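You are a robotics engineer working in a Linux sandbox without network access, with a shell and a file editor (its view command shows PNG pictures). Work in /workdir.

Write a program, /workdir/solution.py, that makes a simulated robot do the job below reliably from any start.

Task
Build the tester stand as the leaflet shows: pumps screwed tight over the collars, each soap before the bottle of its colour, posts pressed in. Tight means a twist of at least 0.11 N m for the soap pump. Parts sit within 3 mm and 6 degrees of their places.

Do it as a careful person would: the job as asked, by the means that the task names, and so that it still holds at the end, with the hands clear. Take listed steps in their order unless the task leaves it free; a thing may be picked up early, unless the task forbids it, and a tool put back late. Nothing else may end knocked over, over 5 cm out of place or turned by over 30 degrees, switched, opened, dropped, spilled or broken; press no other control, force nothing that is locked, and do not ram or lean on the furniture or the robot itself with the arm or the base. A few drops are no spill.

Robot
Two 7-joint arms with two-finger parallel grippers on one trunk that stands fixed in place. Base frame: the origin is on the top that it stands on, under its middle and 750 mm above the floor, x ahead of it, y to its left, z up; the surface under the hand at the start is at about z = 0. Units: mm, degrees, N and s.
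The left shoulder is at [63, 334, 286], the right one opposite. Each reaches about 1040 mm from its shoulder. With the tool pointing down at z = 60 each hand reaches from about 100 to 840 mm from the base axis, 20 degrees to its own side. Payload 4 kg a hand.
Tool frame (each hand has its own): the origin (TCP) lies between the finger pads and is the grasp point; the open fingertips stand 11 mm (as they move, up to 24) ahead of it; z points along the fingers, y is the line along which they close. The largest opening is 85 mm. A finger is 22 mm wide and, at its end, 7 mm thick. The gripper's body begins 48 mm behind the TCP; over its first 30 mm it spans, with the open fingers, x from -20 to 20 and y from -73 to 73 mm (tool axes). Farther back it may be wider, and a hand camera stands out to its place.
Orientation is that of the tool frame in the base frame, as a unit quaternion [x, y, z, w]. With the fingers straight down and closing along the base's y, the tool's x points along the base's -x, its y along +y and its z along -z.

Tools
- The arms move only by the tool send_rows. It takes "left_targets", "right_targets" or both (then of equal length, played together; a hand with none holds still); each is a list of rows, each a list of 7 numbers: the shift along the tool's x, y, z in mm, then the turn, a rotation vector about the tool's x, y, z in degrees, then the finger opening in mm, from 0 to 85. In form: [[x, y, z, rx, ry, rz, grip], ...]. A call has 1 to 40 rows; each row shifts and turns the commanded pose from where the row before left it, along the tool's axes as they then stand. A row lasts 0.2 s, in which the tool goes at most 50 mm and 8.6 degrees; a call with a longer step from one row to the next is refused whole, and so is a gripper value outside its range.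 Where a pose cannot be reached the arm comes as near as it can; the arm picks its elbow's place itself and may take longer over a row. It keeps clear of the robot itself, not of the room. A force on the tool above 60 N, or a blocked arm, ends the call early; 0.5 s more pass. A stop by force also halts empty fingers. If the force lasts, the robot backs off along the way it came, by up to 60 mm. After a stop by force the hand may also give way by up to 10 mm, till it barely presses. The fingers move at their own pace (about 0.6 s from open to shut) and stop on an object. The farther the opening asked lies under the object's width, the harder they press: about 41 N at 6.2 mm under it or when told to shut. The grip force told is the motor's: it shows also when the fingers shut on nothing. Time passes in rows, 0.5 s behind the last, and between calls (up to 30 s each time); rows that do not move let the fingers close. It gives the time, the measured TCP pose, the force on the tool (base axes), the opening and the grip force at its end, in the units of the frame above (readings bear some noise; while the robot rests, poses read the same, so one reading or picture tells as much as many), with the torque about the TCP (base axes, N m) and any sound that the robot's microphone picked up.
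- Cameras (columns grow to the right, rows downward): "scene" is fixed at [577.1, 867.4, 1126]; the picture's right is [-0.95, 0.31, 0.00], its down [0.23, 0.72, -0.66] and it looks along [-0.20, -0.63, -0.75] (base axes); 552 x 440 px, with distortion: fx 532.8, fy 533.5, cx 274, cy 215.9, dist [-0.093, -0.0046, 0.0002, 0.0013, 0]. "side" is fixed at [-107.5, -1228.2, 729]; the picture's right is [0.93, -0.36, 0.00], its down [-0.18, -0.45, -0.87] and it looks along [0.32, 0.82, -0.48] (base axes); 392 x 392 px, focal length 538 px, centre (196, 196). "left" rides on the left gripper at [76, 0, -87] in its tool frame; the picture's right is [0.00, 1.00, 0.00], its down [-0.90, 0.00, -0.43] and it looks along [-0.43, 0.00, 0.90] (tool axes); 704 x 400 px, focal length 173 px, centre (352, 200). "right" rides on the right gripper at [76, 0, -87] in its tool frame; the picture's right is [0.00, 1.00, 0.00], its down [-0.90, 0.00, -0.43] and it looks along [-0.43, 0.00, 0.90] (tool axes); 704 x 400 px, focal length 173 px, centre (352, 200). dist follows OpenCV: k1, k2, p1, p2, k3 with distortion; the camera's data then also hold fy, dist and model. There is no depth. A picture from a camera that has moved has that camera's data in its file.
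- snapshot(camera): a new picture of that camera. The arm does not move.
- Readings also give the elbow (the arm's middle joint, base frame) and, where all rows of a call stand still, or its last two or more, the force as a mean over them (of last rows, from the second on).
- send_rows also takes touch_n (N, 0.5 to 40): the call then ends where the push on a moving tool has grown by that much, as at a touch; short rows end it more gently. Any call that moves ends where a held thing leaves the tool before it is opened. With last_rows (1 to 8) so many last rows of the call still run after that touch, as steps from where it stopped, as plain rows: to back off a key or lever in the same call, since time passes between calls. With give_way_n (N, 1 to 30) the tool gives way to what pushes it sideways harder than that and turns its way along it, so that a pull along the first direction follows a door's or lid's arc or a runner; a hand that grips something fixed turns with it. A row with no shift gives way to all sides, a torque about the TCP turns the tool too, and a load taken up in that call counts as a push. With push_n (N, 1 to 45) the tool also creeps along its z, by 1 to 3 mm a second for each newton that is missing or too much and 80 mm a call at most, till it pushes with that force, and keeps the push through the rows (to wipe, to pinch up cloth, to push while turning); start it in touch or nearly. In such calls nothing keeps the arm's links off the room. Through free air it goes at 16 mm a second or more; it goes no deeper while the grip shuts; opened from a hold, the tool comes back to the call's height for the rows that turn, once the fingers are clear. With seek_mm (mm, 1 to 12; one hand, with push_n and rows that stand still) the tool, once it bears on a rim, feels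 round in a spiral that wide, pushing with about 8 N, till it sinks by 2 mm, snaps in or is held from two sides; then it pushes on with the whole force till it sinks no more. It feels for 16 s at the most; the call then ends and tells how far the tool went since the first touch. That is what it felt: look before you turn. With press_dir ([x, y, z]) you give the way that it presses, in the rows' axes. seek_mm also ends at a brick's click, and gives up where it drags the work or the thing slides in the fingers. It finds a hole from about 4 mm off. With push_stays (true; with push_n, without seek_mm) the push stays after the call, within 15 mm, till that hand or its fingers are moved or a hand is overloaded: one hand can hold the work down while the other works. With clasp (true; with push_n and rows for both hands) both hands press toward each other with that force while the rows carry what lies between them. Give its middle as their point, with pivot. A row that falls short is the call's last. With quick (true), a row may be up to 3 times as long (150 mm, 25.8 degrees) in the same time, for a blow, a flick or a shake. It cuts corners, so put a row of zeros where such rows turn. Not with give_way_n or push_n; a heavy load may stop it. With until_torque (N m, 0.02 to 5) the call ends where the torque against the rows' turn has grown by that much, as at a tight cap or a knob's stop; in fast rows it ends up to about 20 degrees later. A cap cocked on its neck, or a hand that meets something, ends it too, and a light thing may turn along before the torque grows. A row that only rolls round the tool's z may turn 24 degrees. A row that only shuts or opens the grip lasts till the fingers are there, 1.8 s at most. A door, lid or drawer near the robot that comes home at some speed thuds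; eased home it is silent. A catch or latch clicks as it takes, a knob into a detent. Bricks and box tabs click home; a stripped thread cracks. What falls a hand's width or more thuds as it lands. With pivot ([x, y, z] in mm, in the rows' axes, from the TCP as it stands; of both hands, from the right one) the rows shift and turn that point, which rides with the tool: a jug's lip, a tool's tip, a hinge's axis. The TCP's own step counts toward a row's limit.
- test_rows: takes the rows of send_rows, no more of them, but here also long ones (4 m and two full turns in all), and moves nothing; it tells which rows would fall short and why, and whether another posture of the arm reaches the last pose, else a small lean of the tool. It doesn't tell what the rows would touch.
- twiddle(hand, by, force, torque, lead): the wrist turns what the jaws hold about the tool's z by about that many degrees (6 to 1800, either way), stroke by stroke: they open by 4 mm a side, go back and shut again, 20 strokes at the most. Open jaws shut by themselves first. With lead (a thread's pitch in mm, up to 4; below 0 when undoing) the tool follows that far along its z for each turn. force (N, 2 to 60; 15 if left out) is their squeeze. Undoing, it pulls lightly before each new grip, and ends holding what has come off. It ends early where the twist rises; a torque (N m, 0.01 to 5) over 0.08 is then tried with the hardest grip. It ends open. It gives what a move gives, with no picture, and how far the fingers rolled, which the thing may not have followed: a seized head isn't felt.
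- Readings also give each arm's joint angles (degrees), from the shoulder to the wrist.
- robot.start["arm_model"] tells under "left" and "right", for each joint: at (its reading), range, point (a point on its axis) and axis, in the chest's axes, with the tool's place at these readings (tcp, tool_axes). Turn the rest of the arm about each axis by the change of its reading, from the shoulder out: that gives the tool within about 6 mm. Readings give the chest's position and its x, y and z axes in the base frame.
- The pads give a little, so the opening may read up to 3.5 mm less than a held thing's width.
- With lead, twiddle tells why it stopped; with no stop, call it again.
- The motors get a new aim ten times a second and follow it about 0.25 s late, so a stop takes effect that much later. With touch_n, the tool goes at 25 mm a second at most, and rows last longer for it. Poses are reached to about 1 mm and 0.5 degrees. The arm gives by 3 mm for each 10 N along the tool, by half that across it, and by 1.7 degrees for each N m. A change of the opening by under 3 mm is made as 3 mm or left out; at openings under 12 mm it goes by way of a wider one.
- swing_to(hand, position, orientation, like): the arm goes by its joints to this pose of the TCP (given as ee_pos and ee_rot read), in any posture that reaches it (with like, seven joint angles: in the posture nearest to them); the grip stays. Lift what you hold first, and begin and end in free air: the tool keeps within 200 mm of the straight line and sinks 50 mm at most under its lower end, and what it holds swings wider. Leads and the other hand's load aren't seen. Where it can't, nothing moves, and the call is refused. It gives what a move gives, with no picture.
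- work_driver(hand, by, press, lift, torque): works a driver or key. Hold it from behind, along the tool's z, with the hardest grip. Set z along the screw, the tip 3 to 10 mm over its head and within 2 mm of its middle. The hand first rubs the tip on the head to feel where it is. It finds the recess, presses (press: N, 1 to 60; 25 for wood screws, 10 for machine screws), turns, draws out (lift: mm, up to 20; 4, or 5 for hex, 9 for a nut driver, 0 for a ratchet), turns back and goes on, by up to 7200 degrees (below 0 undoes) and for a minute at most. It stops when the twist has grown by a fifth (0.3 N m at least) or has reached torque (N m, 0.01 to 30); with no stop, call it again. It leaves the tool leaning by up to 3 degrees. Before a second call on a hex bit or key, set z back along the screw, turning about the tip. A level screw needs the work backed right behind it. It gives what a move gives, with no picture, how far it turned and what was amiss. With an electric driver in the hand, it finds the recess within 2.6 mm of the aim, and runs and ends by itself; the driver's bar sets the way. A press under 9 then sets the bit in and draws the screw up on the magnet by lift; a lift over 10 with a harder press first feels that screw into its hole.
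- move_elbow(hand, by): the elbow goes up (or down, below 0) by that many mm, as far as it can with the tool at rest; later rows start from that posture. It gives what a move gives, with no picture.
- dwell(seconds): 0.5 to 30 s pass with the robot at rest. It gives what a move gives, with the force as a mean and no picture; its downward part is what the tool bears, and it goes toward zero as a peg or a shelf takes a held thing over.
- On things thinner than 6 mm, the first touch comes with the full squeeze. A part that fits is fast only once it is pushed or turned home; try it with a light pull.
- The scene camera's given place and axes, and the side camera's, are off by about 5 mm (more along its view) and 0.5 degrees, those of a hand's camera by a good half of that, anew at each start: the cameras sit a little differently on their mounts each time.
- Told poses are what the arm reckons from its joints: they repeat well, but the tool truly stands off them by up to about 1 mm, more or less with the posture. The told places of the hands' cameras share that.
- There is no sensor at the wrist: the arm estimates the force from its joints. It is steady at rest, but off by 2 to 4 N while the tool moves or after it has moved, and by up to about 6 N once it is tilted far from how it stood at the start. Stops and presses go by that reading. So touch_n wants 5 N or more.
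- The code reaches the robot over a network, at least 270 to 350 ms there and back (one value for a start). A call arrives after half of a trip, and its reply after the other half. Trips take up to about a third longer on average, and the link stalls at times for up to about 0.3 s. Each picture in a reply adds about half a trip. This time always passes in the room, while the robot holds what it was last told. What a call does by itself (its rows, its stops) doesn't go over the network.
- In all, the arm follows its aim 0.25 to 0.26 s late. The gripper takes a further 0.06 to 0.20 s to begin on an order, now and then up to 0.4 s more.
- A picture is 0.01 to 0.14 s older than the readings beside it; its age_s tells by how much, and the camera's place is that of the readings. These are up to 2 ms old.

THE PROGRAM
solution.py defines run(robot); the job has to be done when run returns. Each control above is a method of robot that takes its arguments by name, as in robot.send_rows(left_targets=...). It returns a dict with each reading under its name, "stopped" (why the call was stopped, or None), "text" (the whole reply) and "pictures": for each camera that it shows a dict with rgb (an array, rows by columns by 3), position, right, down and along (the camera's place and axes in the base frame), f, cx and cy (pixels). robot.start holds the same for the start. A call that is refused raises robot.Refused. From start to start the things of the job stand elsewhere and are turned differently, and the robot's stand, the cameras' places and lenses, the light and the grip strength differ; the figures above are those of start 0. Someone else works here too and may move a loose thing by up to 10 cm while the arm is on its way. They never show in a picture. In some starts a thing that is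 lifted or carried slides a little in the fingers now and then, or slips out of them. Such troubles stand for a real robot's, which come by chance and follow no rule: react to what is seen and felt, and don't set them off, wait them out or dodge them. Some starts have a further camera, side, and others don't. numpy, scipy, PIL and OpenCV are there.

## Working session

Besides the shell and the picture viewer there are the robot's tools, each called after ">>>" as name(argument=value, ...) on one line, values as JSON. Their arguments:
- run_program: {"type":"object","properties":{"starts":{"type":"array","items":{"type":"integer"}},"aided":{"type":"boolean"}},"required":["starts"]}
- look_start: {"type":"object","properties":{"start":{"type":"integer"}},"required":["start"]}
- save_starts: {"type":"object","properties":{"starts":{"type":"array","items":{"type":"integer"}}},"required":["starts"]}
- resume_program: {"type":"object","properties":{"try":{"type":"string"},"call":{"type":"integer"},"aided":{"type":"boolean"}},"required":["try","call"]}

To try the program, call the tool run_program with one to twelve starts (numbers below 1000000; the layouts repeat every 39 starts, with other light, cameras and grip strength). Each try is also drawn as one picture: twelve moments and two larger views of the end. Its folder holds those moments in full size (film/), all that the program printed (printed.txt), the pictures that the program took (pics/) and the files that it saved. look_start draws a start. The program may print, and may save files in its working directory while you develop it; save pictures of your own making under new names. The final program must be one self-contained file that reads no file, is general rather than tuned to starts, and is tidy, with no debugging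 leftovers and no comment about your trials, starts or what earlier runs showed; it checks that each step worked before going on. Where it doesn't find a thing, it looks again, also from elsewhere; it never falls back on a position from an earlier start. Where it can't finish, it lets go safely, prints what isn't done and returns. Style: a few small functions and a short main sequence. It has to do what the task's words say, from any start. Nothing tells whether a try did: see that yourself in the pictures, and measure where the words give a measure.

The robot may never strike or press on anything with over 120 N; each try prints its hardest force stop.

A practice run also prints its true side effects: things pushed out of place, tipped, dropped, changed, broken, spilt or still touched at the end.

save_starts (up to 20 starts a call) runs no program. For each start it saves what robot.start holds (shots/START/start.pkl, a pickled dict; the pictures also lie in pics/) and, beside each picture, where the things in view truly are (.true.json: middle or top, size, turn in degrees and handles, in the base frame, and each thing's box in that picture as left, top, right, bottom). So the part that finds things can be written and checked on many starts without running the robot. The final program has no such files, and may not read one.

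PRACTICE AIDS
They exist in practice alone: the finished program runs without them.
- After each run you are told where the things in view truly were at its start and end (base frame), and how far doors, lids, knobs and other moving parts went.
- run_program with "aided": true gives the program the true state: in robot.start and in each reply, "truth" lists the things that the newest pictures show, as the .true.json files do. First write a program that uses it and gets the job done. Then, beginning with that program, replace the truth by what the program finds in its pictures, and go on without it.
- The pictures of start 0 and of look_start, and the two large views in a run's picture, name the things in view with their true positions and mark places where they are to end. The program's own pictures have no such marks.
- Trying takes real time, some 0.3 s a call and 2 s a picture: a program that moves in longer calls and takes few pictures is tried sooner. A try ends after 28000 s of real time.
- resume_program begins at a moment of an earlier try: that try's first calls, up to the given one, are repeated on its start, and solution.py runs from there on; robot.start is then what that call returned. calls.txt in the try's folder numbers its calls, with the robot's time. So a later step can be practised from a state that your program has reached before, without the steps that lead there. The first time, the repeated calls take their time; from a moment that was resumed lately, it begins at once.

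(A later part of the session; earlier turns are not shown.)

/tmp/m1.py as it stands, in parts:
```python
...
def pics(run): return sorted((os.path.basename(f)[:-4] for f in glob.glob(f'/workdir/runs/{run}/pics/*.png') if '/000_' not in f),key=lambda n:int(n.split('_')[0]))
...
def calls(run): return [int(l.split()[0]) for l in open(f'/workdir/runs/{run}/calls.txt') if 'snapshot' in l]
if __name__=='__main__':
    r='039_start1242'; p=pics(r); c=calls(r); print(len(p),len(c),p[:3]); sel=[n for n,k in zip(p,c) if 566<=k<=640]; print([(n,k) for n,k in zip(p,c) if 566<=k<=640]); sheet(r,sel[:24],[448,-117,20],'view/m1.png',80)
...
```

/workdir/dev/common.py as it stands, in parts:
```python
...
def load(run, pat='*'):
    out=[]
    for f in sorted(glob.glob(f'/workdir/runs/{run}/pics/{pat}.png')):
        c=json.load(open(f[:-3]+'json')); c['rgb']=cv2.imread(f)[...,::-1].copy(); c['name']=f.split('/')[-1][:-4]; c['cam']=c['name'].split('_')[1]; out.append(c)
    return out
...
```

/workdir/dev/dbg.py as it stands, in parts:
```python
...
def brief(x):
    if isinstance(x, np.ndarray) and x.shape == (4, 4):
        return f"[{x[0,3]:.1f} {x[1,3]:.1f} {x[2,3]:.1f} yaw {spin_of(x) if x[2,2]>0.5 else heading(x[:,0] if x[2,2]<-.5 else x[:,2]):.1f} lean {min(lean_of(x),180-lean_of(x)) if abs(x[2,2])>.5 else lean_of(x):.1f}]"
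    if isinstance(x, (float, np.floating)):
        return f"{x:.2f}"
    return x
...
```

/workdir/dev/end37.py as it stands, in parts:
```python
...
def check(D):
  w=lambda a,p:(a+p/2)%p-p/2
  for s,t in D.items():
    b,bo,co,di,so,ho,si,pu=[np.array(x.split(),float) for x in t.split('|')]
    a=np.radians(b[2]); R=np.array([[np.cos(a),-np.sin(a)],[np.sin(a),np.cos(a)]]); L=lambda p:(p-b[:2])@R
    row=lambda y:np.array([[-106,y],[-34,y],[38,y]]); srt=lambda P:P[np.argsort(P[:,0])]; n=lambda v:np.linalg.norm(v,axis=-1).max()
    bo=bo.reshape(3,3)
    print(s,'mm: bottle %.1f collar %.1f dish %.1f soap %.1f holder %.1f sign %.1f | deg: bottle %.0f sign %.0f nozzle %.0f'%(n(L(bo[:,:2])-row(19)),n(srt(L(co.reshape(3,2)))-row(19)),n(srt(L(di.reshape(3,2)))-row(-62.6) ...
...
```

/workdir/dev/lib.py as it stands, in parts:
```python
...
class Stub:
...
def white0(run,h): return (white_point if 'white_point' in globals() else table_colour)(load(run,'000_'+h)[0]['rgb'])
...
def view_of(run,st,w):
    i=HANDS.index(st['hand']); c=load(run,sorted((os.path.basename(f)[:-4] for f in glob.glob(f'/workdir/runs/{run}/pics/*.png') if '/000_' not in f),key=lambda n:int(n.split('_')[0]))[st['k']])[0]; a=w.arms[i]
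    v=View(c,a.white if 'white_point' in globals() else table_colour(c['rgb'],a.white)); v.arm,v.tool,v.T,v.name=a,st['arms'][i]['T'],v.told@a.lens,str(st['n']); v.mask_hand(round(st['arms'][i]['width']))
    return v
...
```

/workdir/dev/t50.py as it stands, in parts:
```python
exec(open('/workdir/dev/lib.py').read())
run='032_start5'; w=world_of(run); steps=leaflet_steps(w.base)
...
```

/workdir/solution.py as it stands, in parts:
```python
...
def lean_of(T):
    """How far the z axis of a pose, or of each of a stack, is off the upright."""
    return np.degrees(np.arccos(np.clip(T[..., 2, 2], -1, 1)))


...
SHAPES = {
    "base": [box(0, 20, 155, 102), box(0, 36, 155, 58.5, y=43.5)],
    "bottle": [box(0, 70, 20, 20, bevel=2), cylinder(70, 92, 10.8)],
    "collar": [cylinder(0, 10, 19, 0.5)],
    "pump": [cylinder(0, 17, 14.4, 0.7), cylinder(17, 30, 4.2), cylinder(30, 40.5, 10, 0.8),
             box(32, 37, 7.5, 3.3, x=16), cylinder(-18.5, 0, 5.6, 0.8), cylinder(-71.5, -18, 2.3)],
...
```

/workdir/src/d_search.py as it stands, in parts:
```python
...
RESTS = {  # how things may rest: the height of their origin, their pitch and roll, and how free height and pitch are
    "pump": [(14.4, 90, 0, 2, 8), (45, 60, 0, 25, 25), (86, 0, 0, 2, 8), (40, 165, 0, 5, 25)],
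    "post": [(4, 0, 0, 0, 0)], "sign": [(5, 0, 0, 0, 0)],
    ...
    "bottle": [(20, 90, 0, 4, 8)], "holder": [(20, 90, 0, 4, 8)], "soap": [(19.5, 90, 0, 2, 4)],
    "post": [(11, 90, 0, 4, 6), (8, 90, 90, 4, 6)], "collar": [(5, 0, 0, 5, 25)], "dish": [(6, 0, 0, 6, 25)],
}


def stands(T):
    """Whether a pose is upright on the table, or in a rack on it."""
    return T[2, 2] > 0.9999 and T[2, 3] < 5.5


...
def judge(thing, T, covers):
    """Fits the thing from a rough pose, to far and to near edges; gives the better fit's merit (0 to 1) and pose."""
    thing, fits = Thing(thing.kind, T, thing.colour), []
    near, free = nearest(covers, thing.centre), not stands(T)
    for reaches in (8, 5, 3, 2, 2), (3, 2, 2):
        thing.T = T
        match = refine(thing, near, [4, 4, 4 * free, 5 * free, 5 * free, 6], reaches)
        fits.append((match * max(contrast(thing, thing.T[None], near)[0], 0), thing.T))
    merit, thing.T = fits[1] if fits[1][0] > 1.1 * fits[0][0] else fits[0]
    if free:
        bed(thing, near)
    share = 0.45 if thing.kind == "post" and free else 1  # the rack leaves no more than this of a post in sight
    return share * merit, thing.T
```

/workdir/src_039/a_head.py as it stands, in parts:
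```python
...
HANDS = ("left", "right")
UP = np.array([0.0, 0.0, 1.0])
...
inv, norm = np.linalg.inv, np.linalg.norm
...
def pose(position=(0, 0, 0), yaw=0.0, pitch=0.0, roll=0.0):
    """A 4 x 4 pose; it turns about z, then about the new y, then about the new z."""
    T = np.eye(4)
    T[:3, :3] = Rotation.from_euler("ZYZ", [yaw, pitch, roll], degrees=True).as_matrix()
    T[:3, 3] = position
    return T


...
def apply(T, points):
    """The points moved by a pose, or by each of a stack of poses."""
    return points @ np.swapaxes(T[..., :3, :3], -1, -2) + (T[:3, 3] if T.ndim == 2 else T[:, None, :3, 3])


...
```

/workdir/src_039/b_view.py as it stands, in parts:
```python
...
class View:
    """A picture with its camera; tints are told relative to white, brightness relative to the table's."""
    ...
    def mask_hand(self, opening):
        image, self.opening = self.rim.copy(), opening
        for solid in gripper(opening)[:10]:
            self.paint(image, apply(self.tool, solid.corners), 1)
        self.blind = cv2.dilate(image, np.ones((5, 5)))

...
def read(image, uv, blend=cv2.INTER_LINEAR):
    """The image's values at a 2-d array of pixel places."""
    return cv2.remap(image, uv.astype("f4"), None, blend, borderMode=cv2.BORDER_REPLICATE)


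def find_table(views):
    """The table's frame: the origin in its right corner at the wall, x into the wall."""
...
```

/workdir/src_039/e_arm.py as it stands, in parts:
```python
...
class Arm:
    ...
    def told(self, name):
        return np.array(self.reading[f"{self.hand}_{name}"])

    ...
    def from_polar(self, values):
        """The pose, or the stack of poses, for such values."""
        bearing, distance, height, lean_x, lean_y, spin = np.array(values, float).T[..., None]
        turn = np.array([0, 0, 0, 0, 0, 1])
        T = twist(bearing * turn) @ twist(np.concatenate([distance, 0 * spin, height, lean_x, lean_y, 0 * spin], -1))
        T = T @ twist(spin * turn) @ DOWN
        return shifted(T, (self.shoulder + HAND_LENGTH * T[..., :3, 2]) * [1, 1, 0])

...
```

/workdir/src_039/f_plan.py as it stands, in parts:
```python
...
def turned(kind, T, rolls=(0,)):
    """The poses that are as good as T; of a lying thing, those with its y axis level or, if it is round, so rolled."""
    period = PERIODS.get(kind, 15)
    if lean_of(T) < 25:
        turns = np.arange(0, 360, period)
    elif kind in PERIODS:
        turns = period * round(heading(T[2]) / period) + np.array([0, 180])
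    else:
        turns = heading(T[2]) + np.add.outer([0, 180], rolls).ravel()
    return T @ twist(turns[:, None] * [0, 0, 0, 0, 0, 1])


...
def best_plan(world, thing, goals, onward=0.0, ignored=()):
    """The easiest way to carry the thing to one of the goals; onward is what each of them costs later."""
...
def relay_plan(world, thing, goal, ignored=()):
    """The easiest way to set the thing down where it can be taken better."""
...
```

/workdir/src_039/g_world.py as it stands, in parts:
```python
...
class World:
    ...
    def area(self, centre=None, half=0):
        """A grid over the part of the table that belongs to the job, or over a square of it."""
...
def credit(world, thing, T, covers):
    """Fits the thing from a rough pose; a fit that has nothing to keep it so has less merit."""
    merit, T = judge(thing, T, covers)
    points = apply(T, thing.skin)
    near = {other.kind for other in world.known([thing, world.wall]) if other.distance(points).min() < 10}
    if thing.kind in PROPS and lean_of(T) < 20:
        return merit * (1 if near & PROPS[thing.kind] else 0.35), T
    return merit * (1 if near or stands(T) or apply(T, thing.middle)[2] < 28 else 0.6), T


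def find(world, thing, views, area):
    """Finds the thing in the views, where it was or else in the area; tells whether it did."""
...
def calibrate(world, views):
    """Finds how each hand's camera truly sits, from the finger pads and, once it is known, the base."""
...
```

```bash
cd /workdir; cat > /tmp/q0.py <<'E'
exec(open('/workdir/dev/lib.py').read())
Rc=np.array([[0,-.9,-.43,76],[1,0,0,0],[0,-.43,.9,-87],[0,0,0,1.]]); Rc[:3,:3]=Rotation.from_matrix(Rc[:3,:3]).as_matrix()
def V(n,op=85):
    c=load(run,f'{n:03d}_*')[0]; a=w.arms[HANDS.index(c['cam'])]; a.white=white0(run,c['cam']); v=View(c,a.white); v.arm=a; v.tool=v.T@inv(Rc); v.mask_hand(op); v.T=v.told@a.lens; return v
def setup(n,k):
    global w,run,ns
    run=f'039_start{n}'; w=World(Stub(n))
    ns=sorted(int(os.path.basename(f).split('_')[0]) for f in glob.glob(f'/workdir/runs/{run}/pics/*.png') if '/000_' not in f)
    sv=[V(n) for n in ns[:16]]; calibrate(w,sv); w.table=w.wall.T=find_table(sv); find(w,w.base,sv,w.area()); calibrate(w,sv)
    for t in w.things[1:k]: find(w,t,sv,w.area())
    for a in w.arms: a.T=a.rest=a.from_polar([a.side*90,400,340,0,0,0])
    w.active=w.arms[0]; return sv
def chain(p,goal):
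    for i in range(4):
        b=best_plan(w,p,[goal]); r=relay_plan(w,p,goal); print('direct',b.cost,'relay',r.cost,r.arm and r.arm.hand,brief(r.pick),r.width,'->',brief(r.goal),flush=True)
        if b.cost<5 or b.cost<=r.cost+3*i: break
        p.T=r.goal
E
cat > /tmp/q1.py <<'E'
exec(open('/tmp/q0.py').read())
setup(1242,2); p=next(t for t in w.things if t.kind=='holder'); p.last=np.array([400,-100,0.])
find(w,p,[V(n) for n in (660,662,664,666)],w.area(p.last,260)); print('middle',apply(p.T,37*UP)); 
for n in (669,671): find(w,p,[V(n)],w.area(p.centre,150))
find(w,p,[V(n) for n in (675,677,679,681,684)],w.area(p.centre,150)); print('middle',apply(p.T,37*UP),flush=True)
chain(p,w.base.T@pose([112,19,12]))
E
cat > /tmp/q2.py <<'E'
exec(open('/tmp/q0.py').read())
sv=setup(1151,6); p=next(t for t in w.things if t.kind=='pump'); P=np.array([510,490,0.])
find(w,p,[V(n) for n in ns if 361<=n<=369],w.area(P,200)); print('middle',p.centre)
for a,b in ((399,409),(426,433)): find(w,p,[V(n) for n in ns if a<=n<=b],w.area(P,150)); print('middle',p.T is not None and p.centre,flush=True)
find(w,p,[V(n) for n in ns if 415<=n<=423],w.area(P,150))
pickle.dump((w.table,[t.T for t in w.things]),open('/tmp/q2.pkl','wb'))
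chain(p,w.base.T@pose([38,19,98.5]))
E
(timeout 100 python3 /tmp/q1.py > /tmp/q1.txt 2>&1 & timeout 100 python3 /tmp/q2.py > /tmp/q2.txt 2>&1; wait); cat /tmp/q1.txt /tmp/q2.txt; sed -n 137,209p src/f_plan.py
```

```text
  . find base 0.37 [249.1 48.8 0.0 yaw -45.5 lean 0.0] moved None 5
  . find leaflet 0.68 [648.8 66.7 -0.0 yaw -0.6 lean 0.0] moved None 8
  . find holder 0.36 [429.8 -148.8 20.6 yaw 60.1 lean 90.6] moved None 15
middle [ 448.2 -116.8   20.2]
  . find holder 0.34 [432.7 -134.2 28.3 yaw 46.2 lean 112.5] moved 16.81 6
  . find holder 0.39 [427.9 -144.5 3.6 yaw 56.3 lean 69.2] moved 27.19 8
  . find holder 0.31 [430.3 -148.4 20.1 yaw 60.4 lean 90.2] moved 17.16 6
middle [ 448.6 -116.2   20. ]
direct 2.488041092620782 relay 4.4391374740070795 left [456.3 -102.6 30.9 yaw 60.4 lean 35.2] 40 -> [465.0 -255.0 0.0 yaw 0.0 lean 0.0]
  . find base 0.43 [401.2 141.8 0.0 yaw -90.7 lean 0.0] moved None 5
  . find leaflet 0.58 [646.4 150.4 0.0 yaw 0.2 lean 0.0] moved None 8
  . find leaflet 0.44 [644.6 1050.6 0.0 yaw 0.2 lean 0.0] moved None 8
  . find rack 0.46 [504.4 463.2 -0.0 yaw 90.0 lean 0.0] moved None 2
  . find post 0.17 [505.1 360.5 4.0 yaw 88.4 lean 0.0] moved None 5
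  . find post 0.26 [505.3 407.1 4.0 yaw 87.6 lean 0.0] moved None 5
  . find pump 0.35 [454.6 532.2 41.4 yaw 69.4 lean 0.4] moved None 8
middle [456.3 536.5  56.9]
  . find pump 0.10 [455.1 531.7 41.3 yaw 69.2 lean 0.4] moved 0.69 7
middle False
  . find pump 0.33 [454.3 532.3 41.1 yaw -124.8 lean 0.3] moved None 6
middle [451.6 528.6  56.6]
  . find pump 0.30 [454.5 532.4 41.7 yaw -127.9 lean 0.4] moved 0.70 10
direct inf relay 8.63500477846926 left [438.4 538.8 40.8 yaw 158.8 lean 59.8] 28.7 -> [406.0 -144.0 14.4 yaw 45.0 lean 90.0]
direct 2.4726418395478884 relay 4.518396011309916 left [413.7 -136.3 31.4 yaw 45.0 lean 0.0] 28.7 -> [200.5 -155.0 14.4 yaw 0.0 lean 90.0]

def holds(arm, relief, thing, poses, letting_go, wanted=True):
    """For each of the thing's poses and each grasp that is wanted: the cost of the tool's best turn, and its pose."""
    grips, actual = GRIPS[thing.kind], poses[0] is thing.T
    turns = [turned(thing.kind, T, ROLLS if actual else (0,)) for T in poses]
    turns = np.array([np.resize(stack, (max(map(len, turns)), 4, 4)) for stack in turns])
    costs = np.full((len(poses), len(grips), len(TILTS)), np.inf)
    tools = np.zeros(costs.shape + (4, 4))
    own = Relief([thing]) if actual else None
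    wanted = np.broadcast_to(wanted, (1, costs[0].size)).reshape(costs[0].shape)
    for i, grip in enumerate(grips):
        tilts = wanted[i] & (TILTS == 90 if grip.spin else True)
        if not tilts.any():
            continue
        opening = openings(thing.kind, grip.width)[letting_go]
        options = turns[:, None] @ grasps(thing.kind, grip)[tilts, None]
        if grip.width < 6:  # for a thin tube the fingertips go as far down as the table lets them
            tips = np.vstack([solid.corners for solid in gripper(opening)[:2]])
            lowest = options[..., 2, 3] + (options[..., 2, :3] @ tips.T).min(-1)
            options = shifted(options, np.clip(1 - lowest, 0, 6)[..., None] * UP)
        cost = strain(arm, relief, options, hand_skin(opening, grip.width)) + grip.price / 2
        if actual:
            within = cost < np.inf
            gaps = own.gaps(apply(options[within], hand_skin(opening, opening)), [0])[0]
            cost[within] += np.where(gaps < 0, np.inf, 0)
            cost += 0.1 * norm(options[..., :3, :3] - arm.T[:3, :3], axis=(-2, -1)) + 2 * np.abs(options[..., 2, 1])
        if letting_go and thing.kind == "pump" and lean_of(poses[0]) < 25:  # the camera is to see tube and bottle
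            cost += (1.5 * (TILTS < 0) + (TILTS > 60))[tilts, None]
        costs[:, i, tilts] = cost.min(-1)
        tools[:, i, tilts] = np.take_along_axis(options, cost.argmin(-1)[..., None, None, None], 2)[:, :, 0]
    return costs.reshape(len(poses), -1), tools.reshape(len(poses), -1, 4, 4)


def best_plan(world, thing, goals, onward=0.0, ignored=()):
    """The easiest way to carry the thing to one of the goals; onward is what each of them costs later."""
    best = NO_PLAN
    for arm in sorted(world.arms, key=lambda arm: arm is not world.active):
        relief = world.relief(arm, [thing, *ignored])
        pick_cost, picks = holds(arm, relief, thing, [thing.T], False)
        wanted = pick_cost < min(best.cost, pick_cost.min() + 2 if len(goals) > 1 else np.inf)
        put_cost, puts = holds(arm, relief, thing, goals, True, wanted)
        cost = pick_cost + put_cost + np.reshape(onward, (-1, 1)) + 0.4 * (arm is not world.active)
        for grasp in np.argsort(cost.min(0))[:8]:
            pick, width = picks[0, grasp], GRIPS[thing.kind][grasp // len(TILTS)].width
            skin = hand_skin(width + 10, width)
            if cost[:, grasp].min() < best.cost and any(routes(arm, relief, arm.T, pick, skin, 0)):
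                for goal in np.argsort(cost[:, grasp])[:3]:
                    if cost[goal, grasp] < best.cost and any(routes(arm, relief, pick, puts[goal, grasp], skin, 0)):
                        best = Plan(cost[goal, grasp], arm, pick, puts[goal, grasp], goals[goal], width)
    return best


def free_poses(world, thing):
    """Poses in which the thing can be left on free spots of the table."""
    if thing.kind == "sign":
        return likely_poses(world, thing, {})
    spots = apply(world.table, np.mgrid[-700:-200:35.0, 90:1120:35.0, 0:1.0].reshape(3, -1).T)
    spots = spots[spots[:, 0] > 80]  # both arms get to what is ahead of the mast
    room = np.min([other.distance(spots + z * UP) for other in world.known([thing]) for z in (8, 60)], axis=0)
    rests = RESTS.get(thing.kind, []) + FALLEN.get(thing.kind, [])
    lying = [rest for rest in rests if rest[1] == 90 and (thing.kind == "pump" or lean_of(thing.T) > 25)]
    room -= thing.radius if lying else 28
    liking = np.minimum(room, 70) - norm(spots - world.base.centre, axis=1) / 20
    chosen = []
    for i in np.argsort(-liking):
        if room[i] > 15 and len(chosen) < 10 and all(norm(spots[i] - spot) > 100 for spot in chosen):
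            chosen.append(spots[i])
    poses = [pose(spot + height * UP, yaw, pitch, roll) @ pose(-thing.middle * UP)
             for height, pitch, roll, *_ in lying for spot in chosen for yaw in range(0, 360, 45)]
    if thing.kind == "pump":
        return poses
    return poses + [pose(spot, yaw) for spot in chosen for yaw in range(0, PERIODS.get(thing.kind, 1), 30)]
```

```bash
cd /workdir; python3 - <<'E'
def sub(f,a,b):
    s=open(f).read(); assert s.count(a)==1,(f,a); open(f,'w').write(s.replace(a,b))
sub('src/d_search.py',', (40, 165, 0, 5, 25)],','],')
sub('src/d_search.py','''"dish": [(6, 0, 0, 6, 25)],
''','''"dish": [(6, 0, 0, 6, 25)],
    "pump": [(40, 170, 0, 4, 20)],
''')
sub('src/d_search.py','''    share = 0.45 if thing.kind == "post" and free else 1  # the rack leaves no more than this of a post in sight
    return share * merit, thing.T
''','''    if thing.kind == "post" and free:  # the rack leaves no more than this of an upright post in sight
        merit *= 0.45
    if thing.solids is SHAPES["lying holder"]:  # its flanks mirror the table
        merit *= 1.5
    return merit, thing.T
''')
sub('src/g_world.py','''    return merit * (1 if near or stands(T) or apply(T, thing.middle)[2] < 28 else 0.6), T''',
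'''    rests = stands(T) or lean_of(T) > 175 or apply(T, thing.middle)[2] < 28
    return merit * (1 if near or rests else 0.6), T''')
sub('src/f_plan.py','''    if lean_of(T) < 25:
        turns = np.arange''','''    if not 25 <= lean_of(T) <= 155:
        turns = np.arange''')
E
grep -n "^def lean_of" -A3 src/*.py; sed -i 's/P=np.array(\[510,490,0.\])/P=np.array([510,490,0.]); p.last=P/; s/for a,b in ((399,409),(426,433))/for a,b in ((426,433),)/' /tmp/q2.py
(timeout 70 python3 /tmp/q1.py > /tmp/q1.txt 2>&1 & timeout 70 python3 /tmp/q2.py > /tmp/q2.txt 2>&1; wait); tail -n +3 /tmp/q1.txt; tail -n +7 /tmp/q2.txt; ./final.sh; python3 dev/lint.py; python3 -c "import solution"; rm -rf src_040; cp -r src src_040; cp solution.py dev/final_040.py; diff dev/final_039.py solution.py
```

```text
src/a_head.py:72:def lean_of(T):
src/a_head.py-73-    """How far the z axis of a pose, or of each of a stack, is off the upright."""
src/a_head.py-74-    return np.degrees(np.arccos(np.clip(T[..., 2, 2], -1, 1)))
  . find holder 0.55 [429.8 -148.8 20.6 yaw 60.1 lean 90.6] moved None 8
middle [ 448.2 -116.8   20.2]
  . find holder 0.43 [429.5 -148.5 20.0 yaw 59.8 lean 89.3] moved 0.75 6
  . find holder 0.55 [429.9 -147.6 21.7 yaw 59.7 lean 91.6] moved 2.01 2
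  . find holder 0.47 [430.4 -148.4 20.0 yaw 60.5 lean 90.0] moved 1.97 2
middle [ 448.6 -116.2   20. ]
direct 2.481387647500688 relay 4.434124116842659 left [456.3 -102.6 30.9 yaw 60.5 lean 35.0] 40 -> [465.0 -255.0 0.0 yaw 0.0 lean 0.0]
  . find pump 0.58 [454.6 532.2 41.3 yaw 70.7 lean 0.3] moved None 6
middle [456.2 536.5  56.7]
  . find pump 0.67 [454.3 532.3 41.1 yaw 70.3 lean 0.3] moved 0.39 2
middle [455.8 536.6  56.6]
  . find pump 0.61 [454.5 532.3 41.7 yaw 70.0 lean 0.4] moved 0.68 2
direct inf relay 8.740767031427822 left [438.2 538.3 40.8 yaw 160.5 lean 59.7] 28.7 -> [406.0 -144.0 14.4 yaw 45.0 lean 90.0]
direct 2.4726418395478884 relay 4.518396011309916 left [413.7 -136.3 31.4 yaw 45.0 lean 0.0] 28.7 -> [200.5 -155.0 14.4 yaw 0.0 lean 90.0]
1798 solution.py
undefined set()
long align 29
long holds 29
unused def run
285a286
>     "lying holder": [cylinder(0, 61, 20), cylinder(61, 74, 13)],
315c316,317
<         self.kind, self.T, self.colour, self.solids = kind, T, colour or COLOURS.get(kind), SHAPES[kind]
---
>         self.kind, self.T, self.colour = kind, T, colour or COLOURS.get(kind)
>         self.solids = SHAPES["lying holder" if kind == "holder" and T is not None and T[2, 2] < 0.5 else kind]
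326c328
<         if kind == "holder":  # its body is a mirror, which pictures hardly show
---
>         if kind == "holder":  # upright, its body mirrors the table and pictures hardly show it
540a543
>     "pump": [(40, 170, 0, 4, 20)],
554a558
>         thing = Thing(thing.kind, rest, thing.colour)
590,591c594,598
<     share = 0.45 if thing.kind == "post" and free else 1  # the rack leaves no more than this of a post in sight
<     return share * merit, thing.T
---
>     if thing.kind == "post" and free:  # the rack leaves no more than this of an upright post in sight
>         merit *= 0.45
>     if thing.solids is SHAPES["lying holder"]:  # its flanks mirror the table
>         merit *= 1.5
>     return merit, thing.T
857c864
<     if lean_of(T) < 25:
---
>     if not 25 <= lean_of(T) <= 155:
1026c1033,1034
<     return merit * (1 if near or stands(T) or apply(T, thing.middle)[2] < 28 else 0.6), T
---
>     rests = stands(T) or lean_of(T) > 175 or apply(T, thing.middle)[2] < 28
>     return merit * (1 if near or rests else 0.6), T
```

>>> run_program(starts=[1541,1578,1622,1650], aided=false)

```text
start 1541: the program ran to its end; ended at 1751 s after 564 calls; force stops 0; side effects: none; picture: runs/040_start1541/film.png
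truly, at the start (base frame, mm): tester stand base middle [402.0, 142.0, 18.0], turned -91.0 degrees; ginger tester bottle middle [410.0, 584.0, 46.0], turned 6.0 degrees; tester collar middle [265.0, 593.0, 5.0], turned 145.0 degrees; soap dish middle [268.0, -150.0, 9.0], turned 81.0 degrees; round ginger soap middle [156.0, -278.0, 11.0], turned -127.0 degrees; lotus tester bottle middle [293.0, 474.0, 46.0], turned -71.0 degrees; tester collar middle [253.0, 272.0, 5.0], turned 61.0 degrees; soap dish middle [196.0, 60.0, 9.0], turned 17.0 degrees; round lotus soap middle [451.0, -300.0, 11.0], turned -111.0 degrees; seaweed tester bottle middle [190.0, 175.0, 46.0], turned -80.0 degrees; tester collar middle [316.0, 337.0, 5.0], turned -170.0 degrees; soap dish middle [405.0, -224.0, 9.0], turned -92.0 degrees; round seaweed soap middle [114.0, 40.0, 11.0], turned -93.0 degrees; scent strip holder middle [449.0, -104.0, 37.0], turned -19.0 degrees; hand care sign middle [547.0, -206.0, 36.0], turned -68.0 degrees; soap pump middle [542.0, 460.0, 55.0], turned -90.0 degrees
truly, at the end (base frame, mm): tester stand base middle [402.0, 142.0, 18.0], turned -91.0 degrees; ginger tester bottle middle [423.0, 247.0, 58.0], turned -89.0 degrees; tester collar middle [423.0, 248.0, 87.0], turned 88.0 degrees; soap dish middle [341.0, 250.0, 21.0], turned 147.0 degrees; round ginger soap middle [340.0, 250.0, 28.0], turned 87.0 degrees; lotus tester bottle middle [421.0, 175.0, 58.0], turned -89.0 degrees; tester collar middle [421.0, 175.0, 87.0], turned 152.0 degrees; soap dish middle [339.0, 104.0, 21.0], turned 20.0 degrees; round lotus soap middle [341.0, 177.0, 28.0], turned 8.0 degrees; seaweed tester bottle middle [420.0, 103.0, 58.0], turned 0.0 degrees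; tester collar middle [419.0, 103.0, 87.0], turned 120.0 degrees; soap dish middle [340.0, 176.0, 21.0], turned 77.0 degrees; round seaweed soap middle [338.0, 105.0, 28.0], turned -13.0 degrees; scent strip holder middle [419.0, 30.0, 49.0], turned -27.0 degrees; hand care sign middle [481.0, 138.0, 167.0], turned -91.0 degrees; soap pump middle [417.0, 175.0, 76.0], turned -89.0 degrees
collar at [-106, 19]: the fingers did not get hold of the collar
all steps are done

start 1578: the program ran to its end; ended at 1676 s after 536 calls; force stops 0; side effects: none; picture: runs/040_start1578/film.png
truly, at the start (base frame, mm): tester stand base middle [367.0, 100.0, 18.0], turned 173.0 degrees; ginger tester bottle middle [339.0, 624.0, 46.0], turned -114.0 degrees; tester collar middle [587.0, 420.0, 5.0], turned -83.0 degrees; soap dish middle [378.0, -71.0, 9.0], turned -10.0 degrees; round ginger soap middle [596.0, -274.0, 11.0], turned 179.0 degrees; lotus tester bottle middle [299.0, 405.0, 46.0], turned -30.0 degrees; tester collar middle [220.0, 450.0, 5.0], turned -60.0 degrees; soap dish middle [412.0, -172.0, 9.0], turned 26.0 degrees; round lotus soap middle [285.0, -366.0, 11.0], turned 146.0 degrees; seaweed tester bottle middle [150.0, 268.0, 46.0], turned -177.0 degrees; tester collar middle [209.0, 546.0, 5.0], turned -172.0 degrees; soap dish middle [212.0, -147.0, 9.0], turned -100.0 degrees; round seaweed soap middle [462.0, -89.0, 11.0], turned 165.0 degrees; scent strip holder middle [373.0, -310.0, 37.0], turned 62.0 degrees; hand care sign middle [521.0, -169.0, 36.0], turned -89.0 degrees; soap pump middle [326.0, 349.0, 43.0], turned -144.0 degrees
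truly, at the end (base frame, mm): tester stand base middle [367.0, 100.0, 18.0], turned 173.0 degrees; ginger tester bottle middle [470.0, 69.0, 58.0], turned 175.0 degrees; tester collar middle [471.0, 69.0, 87.0], turned 166.0 degrees; soap dish middle [479.0, 150.0, 21.0], turned -28.0 degrees; round ginger soap middle [479.0, 150.0, 28.0], turned -56.0 degrees; lotus tester bottle middle [398.0, 78.0, 58.0], turned -95.0 degrees; tester collar middle [327.0, 87.0, 87.0], turned -118.0 degrees; soap dish middle [408.0, 160.0, 21.0], turned 21.0 degrees; round lotus soap middle [408.0, 159.0, 28.0], turned -152.0 degrees; seaweed tester bottle middle [327.0, 86.0, 58.0], turned -95.0 degrees; tester collar middle [398.0, 78.0, 87.0], turned 100.0 degrees; soap dish middle [336.0, 166.0, 21.0], turned -95.0 degrees; round seaweed soap middle [336.0, 167.0, 28.0], turned 80.0 degrees; scent strip holder middle [254.0, 95.0, 49.0], turned 62.0 degrees; hand care sign middle [359.0, 21.0, 167.0], turned -7.0 degrees; soap pump middle [470.0, 74.0, 76.0], turned 174.0 degrees
all steps are done

start 1622: the program ran to its end; ended at 2302 s after 702 calls; force stops 0; side effects: none; picture: runs/040_start1622/film.png
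truly, at the start (base frame, mm): tester stand base middle [424.0, -2.0, 18.0], turned -89.0 degrees; ginger tester bottle middle [208.0, 372.0, 46.0], turned 67.0 degrees; tester collar middle [97.0, 122.0, 5.0], turned -55.0 degrees; soap dish middle [148.0, 19.0, 9.0], turned -118.0 degrees; round ginger soap middle [333.0, -477.0, 11.0], turned 132.0 degrees; lotus tester bottle middle [379.0, 379.0, 46.0], turned 125.0 degrees; tester collar middle [238.0, 64.0, 5.0], turned -102.0 degrees; soap dish middle [129.0, -209.0, 9.0], turned -158.0 degrees; round lotus soap middle [423.0, -338.0, 11.0], turned 116.0 degrees; seaweed tester bottle middle [379.0, 237.0, 46.0], turned -113.0 degrees; tester collar middle [414.0, 309.0, 5.0], turned 14.0 degrees; soap dish middle [186.0, -354.0, 9.0], turned -84.0 degrees; round seaweed soap middle [230.0, -259.0, 11.0], turned 163.0 degrees; scent strip holder middle [182.0, -110.0, 37.0], turned 161.0 degrees; hand care sign middle [529.0, -366.0, 36.0], turned -108.0 degrees; soap pump middle [268.0, 204.0, 12.0], turned -143.0 degrees
truly, at the end (base frame, mm): tester stand base middle [424.0, -2.0, 18.0], turned -89.0 degrees; ginger tester bottle middle [442.0, 104.0, 58.0], turned 91.0 degrees; tester collar middle [444.0, -39.0, 87.0], turned -15.0 degrees; soap dish middle [360.0, 102.0, 21.0], turned 167.0 degrees; round ginger soap middle [362.0, 103.0, 28.0], turned -141.0 degrees; lotus tester bottle middle [443.0, 32.0, 58.0], turned 92.0 degrees; tester collar middle [443.0, 32.0, 87.0], turned -114.0 degrees; soap dish middle [361.0, 32.0, 21.0], turned 53.0 degrees; round lotus soap middle [363.0, 32.0, 28.0], turned -158.0 degrees; seaweed tester bottle middle [444.0, -40.0, 58.0], turned -89.0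 degrees; tester collar middle [443.0, 104.0, 87.0], turned -28.0 degrees; soap dish middle [361.0, -42.0, 21.0], turned 117.0 degrees; round seaweed soap middle [363.0, -42.0, 28.0], turned 90.0 degrees; scent strip holder middle [445.0, -115.0, 49.0], turned 168.0 degrees; hand care sign middle [504.0, -1.0, 167.0], turned 91.0 degrees; soap pump middle [437.0, 104.0, 76.0], turned -90.0 degrees
all steps are done

start 1650: the program ran to its end; ended at 2287 s after 695 calls; force stops 0; side effects: none; picture: runs/040_start1650/film.png
truly, at the start (base frame, mm): tester stand base middle [250.0, -31.0, 18.0], turned 76.0 degrees; ginger tester bottle middle [594.0, 488.0, 46.0], turned 18.0 degrees; tester collar middle [236.0, 206.0, 5.0], turned -4.0 degrees; soap dish middle [203.0, -434.0, 9.0], turned 87.0 degrees; round ginger soap middle [449.0, -344.0, 11.0], turned 20.0 degrees; lotus tester bottle middle [429.0, 150.0, 46.0], turned -90.0 degrees; tester collar middle [324.0, 371.0, 5.0], turned -162.0 degrees; soap dish middle [293.0, -315.0, 9.0], turned -120.0 degrees; round lotus soap middle [387.0, -453.0, 11.0], turned -90.0 degrees; seaweed tester bottle middle [408.0, 218.0, 46.0], turned 81.0 degrees; tester collar middle [620.0, 342.0, 5.0], turned 154.0 degrees; soap dish middle [315.0, -509.0, 9.0], turned 102.0 degrees; round seaweed soap middle [403.0, -249.0, 11.0], turned 93.0 degrees; scent strip holder middle [426.0, -152.0, 37.0], turned -11.0 degrees; hand care sign middle [515.0, -320.0, 36.0], turned -90.0 degrees; soap pump middle [462.0, 320.0, 12.0], turned -17.0 degrees
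truly, at the end (base frame, mm): tester stand base middle [251.0, -31.0, 18.0], turned 76.0 degrees; ginger tester bottle middle [207.0, -129.0, 58.0], turned -103.0 degrees; tester collar middle [224.0, -60.0, 87.0], turned 107.0 degrees; soap dish middle [321.0, -9.0, 21.0], turned 155.0 degrees; round ginger soap middle [285.0, -148.0, 28.0], turned 23.0 degrees; lotus tester bottle middle [224.0, -59.0, 58.0], turned -103.0 degrees; tester collar middle [207.0, -129.0, 87.0], turned 124.0 degrees; soap dish middle [304.0, -79.0, 21.0], turned -100.0 degrees; round lotus soap middle [303.0, -78.0, 28.0], turned -4.0 degrees; seaweed tester bottle middle [242.0, 10.0, 58.0], turned 77.0 degrees; tester collar middle [242.0, 10.0, 87.0], turned 72.0 degrees; soap dish middle [286.0, -150.0, 21.0], turned 151.0 degrees; round seaweed soap middle [320.0, -9.0, 28.0], turned 60.0 degrees; scent strip holder middle [260.0, 83.0, 49.0], turned -65.0 degrees; hand care sign middle [175.0, -10.0, 167.0], turned 76.0 degrees; soap pump middle [246.0, 9.0, 76.0], turned 79.0 degrees
all steps are done
```

```bash
cd /workdir; cmp solution.py runs/040_start1541/solution.py && echo same; cat > dev/end40.py <<'E'
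from end37 import check
D={1541:"402 142 -91|423 247 -89 421 175 -89 420 103 0|423 248 421 175 419 103|341 250 339 104 340 176|340 250 341 177 338 105|419 30|481 138 -91|417 175 -89",
1578:"367 100 173|470 69 175 398 78 -95 327 86 -95|471 69 327 87 398 78|479 150 408 160 336 166|479 150 408 159 336 167|254 95|359 21 -7|470 74 174",
1622:"424 -2 -89|442 104 91 443 32 92 444 -40 -89|444 -39 443 32 443 104|360 102 361 32 361 -42|362 103 363 32 363 -42|445 -115|504 -1 91|437 104 -90",
1650:"251 -31 76|207 -129 -103 224 -59 -103 242 10 77|224 -60 207 -129 242 10|321 -9 304 -79 286 -150|285 -148 303 -78 320 -9|260 83|175 -10 76|246 9 79"}
check(D)
E
(cd dev; python3 end40.py | tail -4); cat > /tmp/m3.py <<'E'
exec(open('/tmp/m1.py').read().split("if __name__")[0])
tiles=[]
for r in ['039_start%d'%n for n in (1302,1343,1394,1414,1471,1488)]+['040_start%d'%n for n in (1541,1578,1622,1650)]:
    im=cv2.resize(cv2.imread(f'/workdir/runs/{r}/pics/{pics(r)[-1]}.png')[:,100:604],(403,320)); cv2.putText(im,r[9:],(4,18),0,.6,(0,0,255),2); tiles.append(im)
tiles+=[tiles[0]*0]*2
cv2.imwrite('/workdir/view/m3.png',np.vstack([np.hstack(tiles[i:i+4]) for i in (0,4,8)]))
E
python3 /tmp/m3.py
```

```text
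same
1541 mm: bottle 0.9 collar 1.5 dish 1.1 soap 1.6 holder 0.3 sign 2.6 | deg: bottle 2 sign 0 nozzle 2
1578 mm: bottle 1.1 collar 1.4 dish 2.0 soap 1.1 holder 0.5 sign 1.7 | deg: bottle 2 sign 0 nozzle 1
1622 mm: bottle 0.9 collar 1.9 dish 1.4 soap 2.4 holder 1.3 sign 1.1 | deg: bottle 1 sign 0 nozzle -1
1650 mm: bottle 0.5 collar 0.7 dish 1.0 soap 1.5 holder 0.8 sign 2.0 | deg: bottle 1 sign 0 nozzle 3
```

View /workdir/view/m3.png

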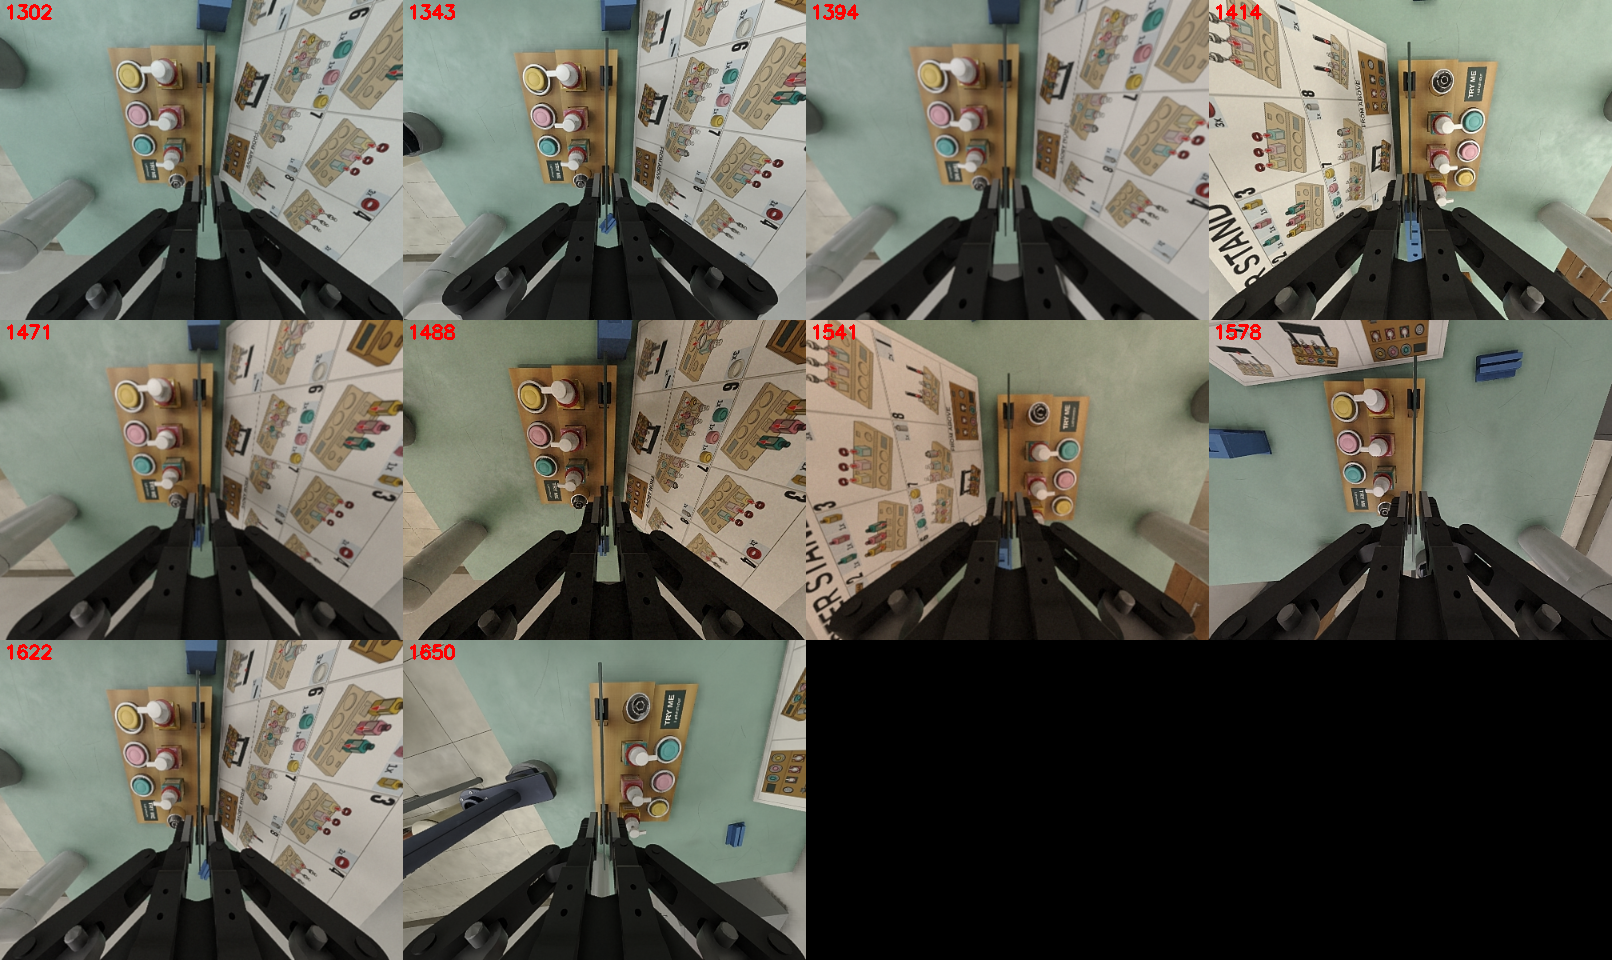

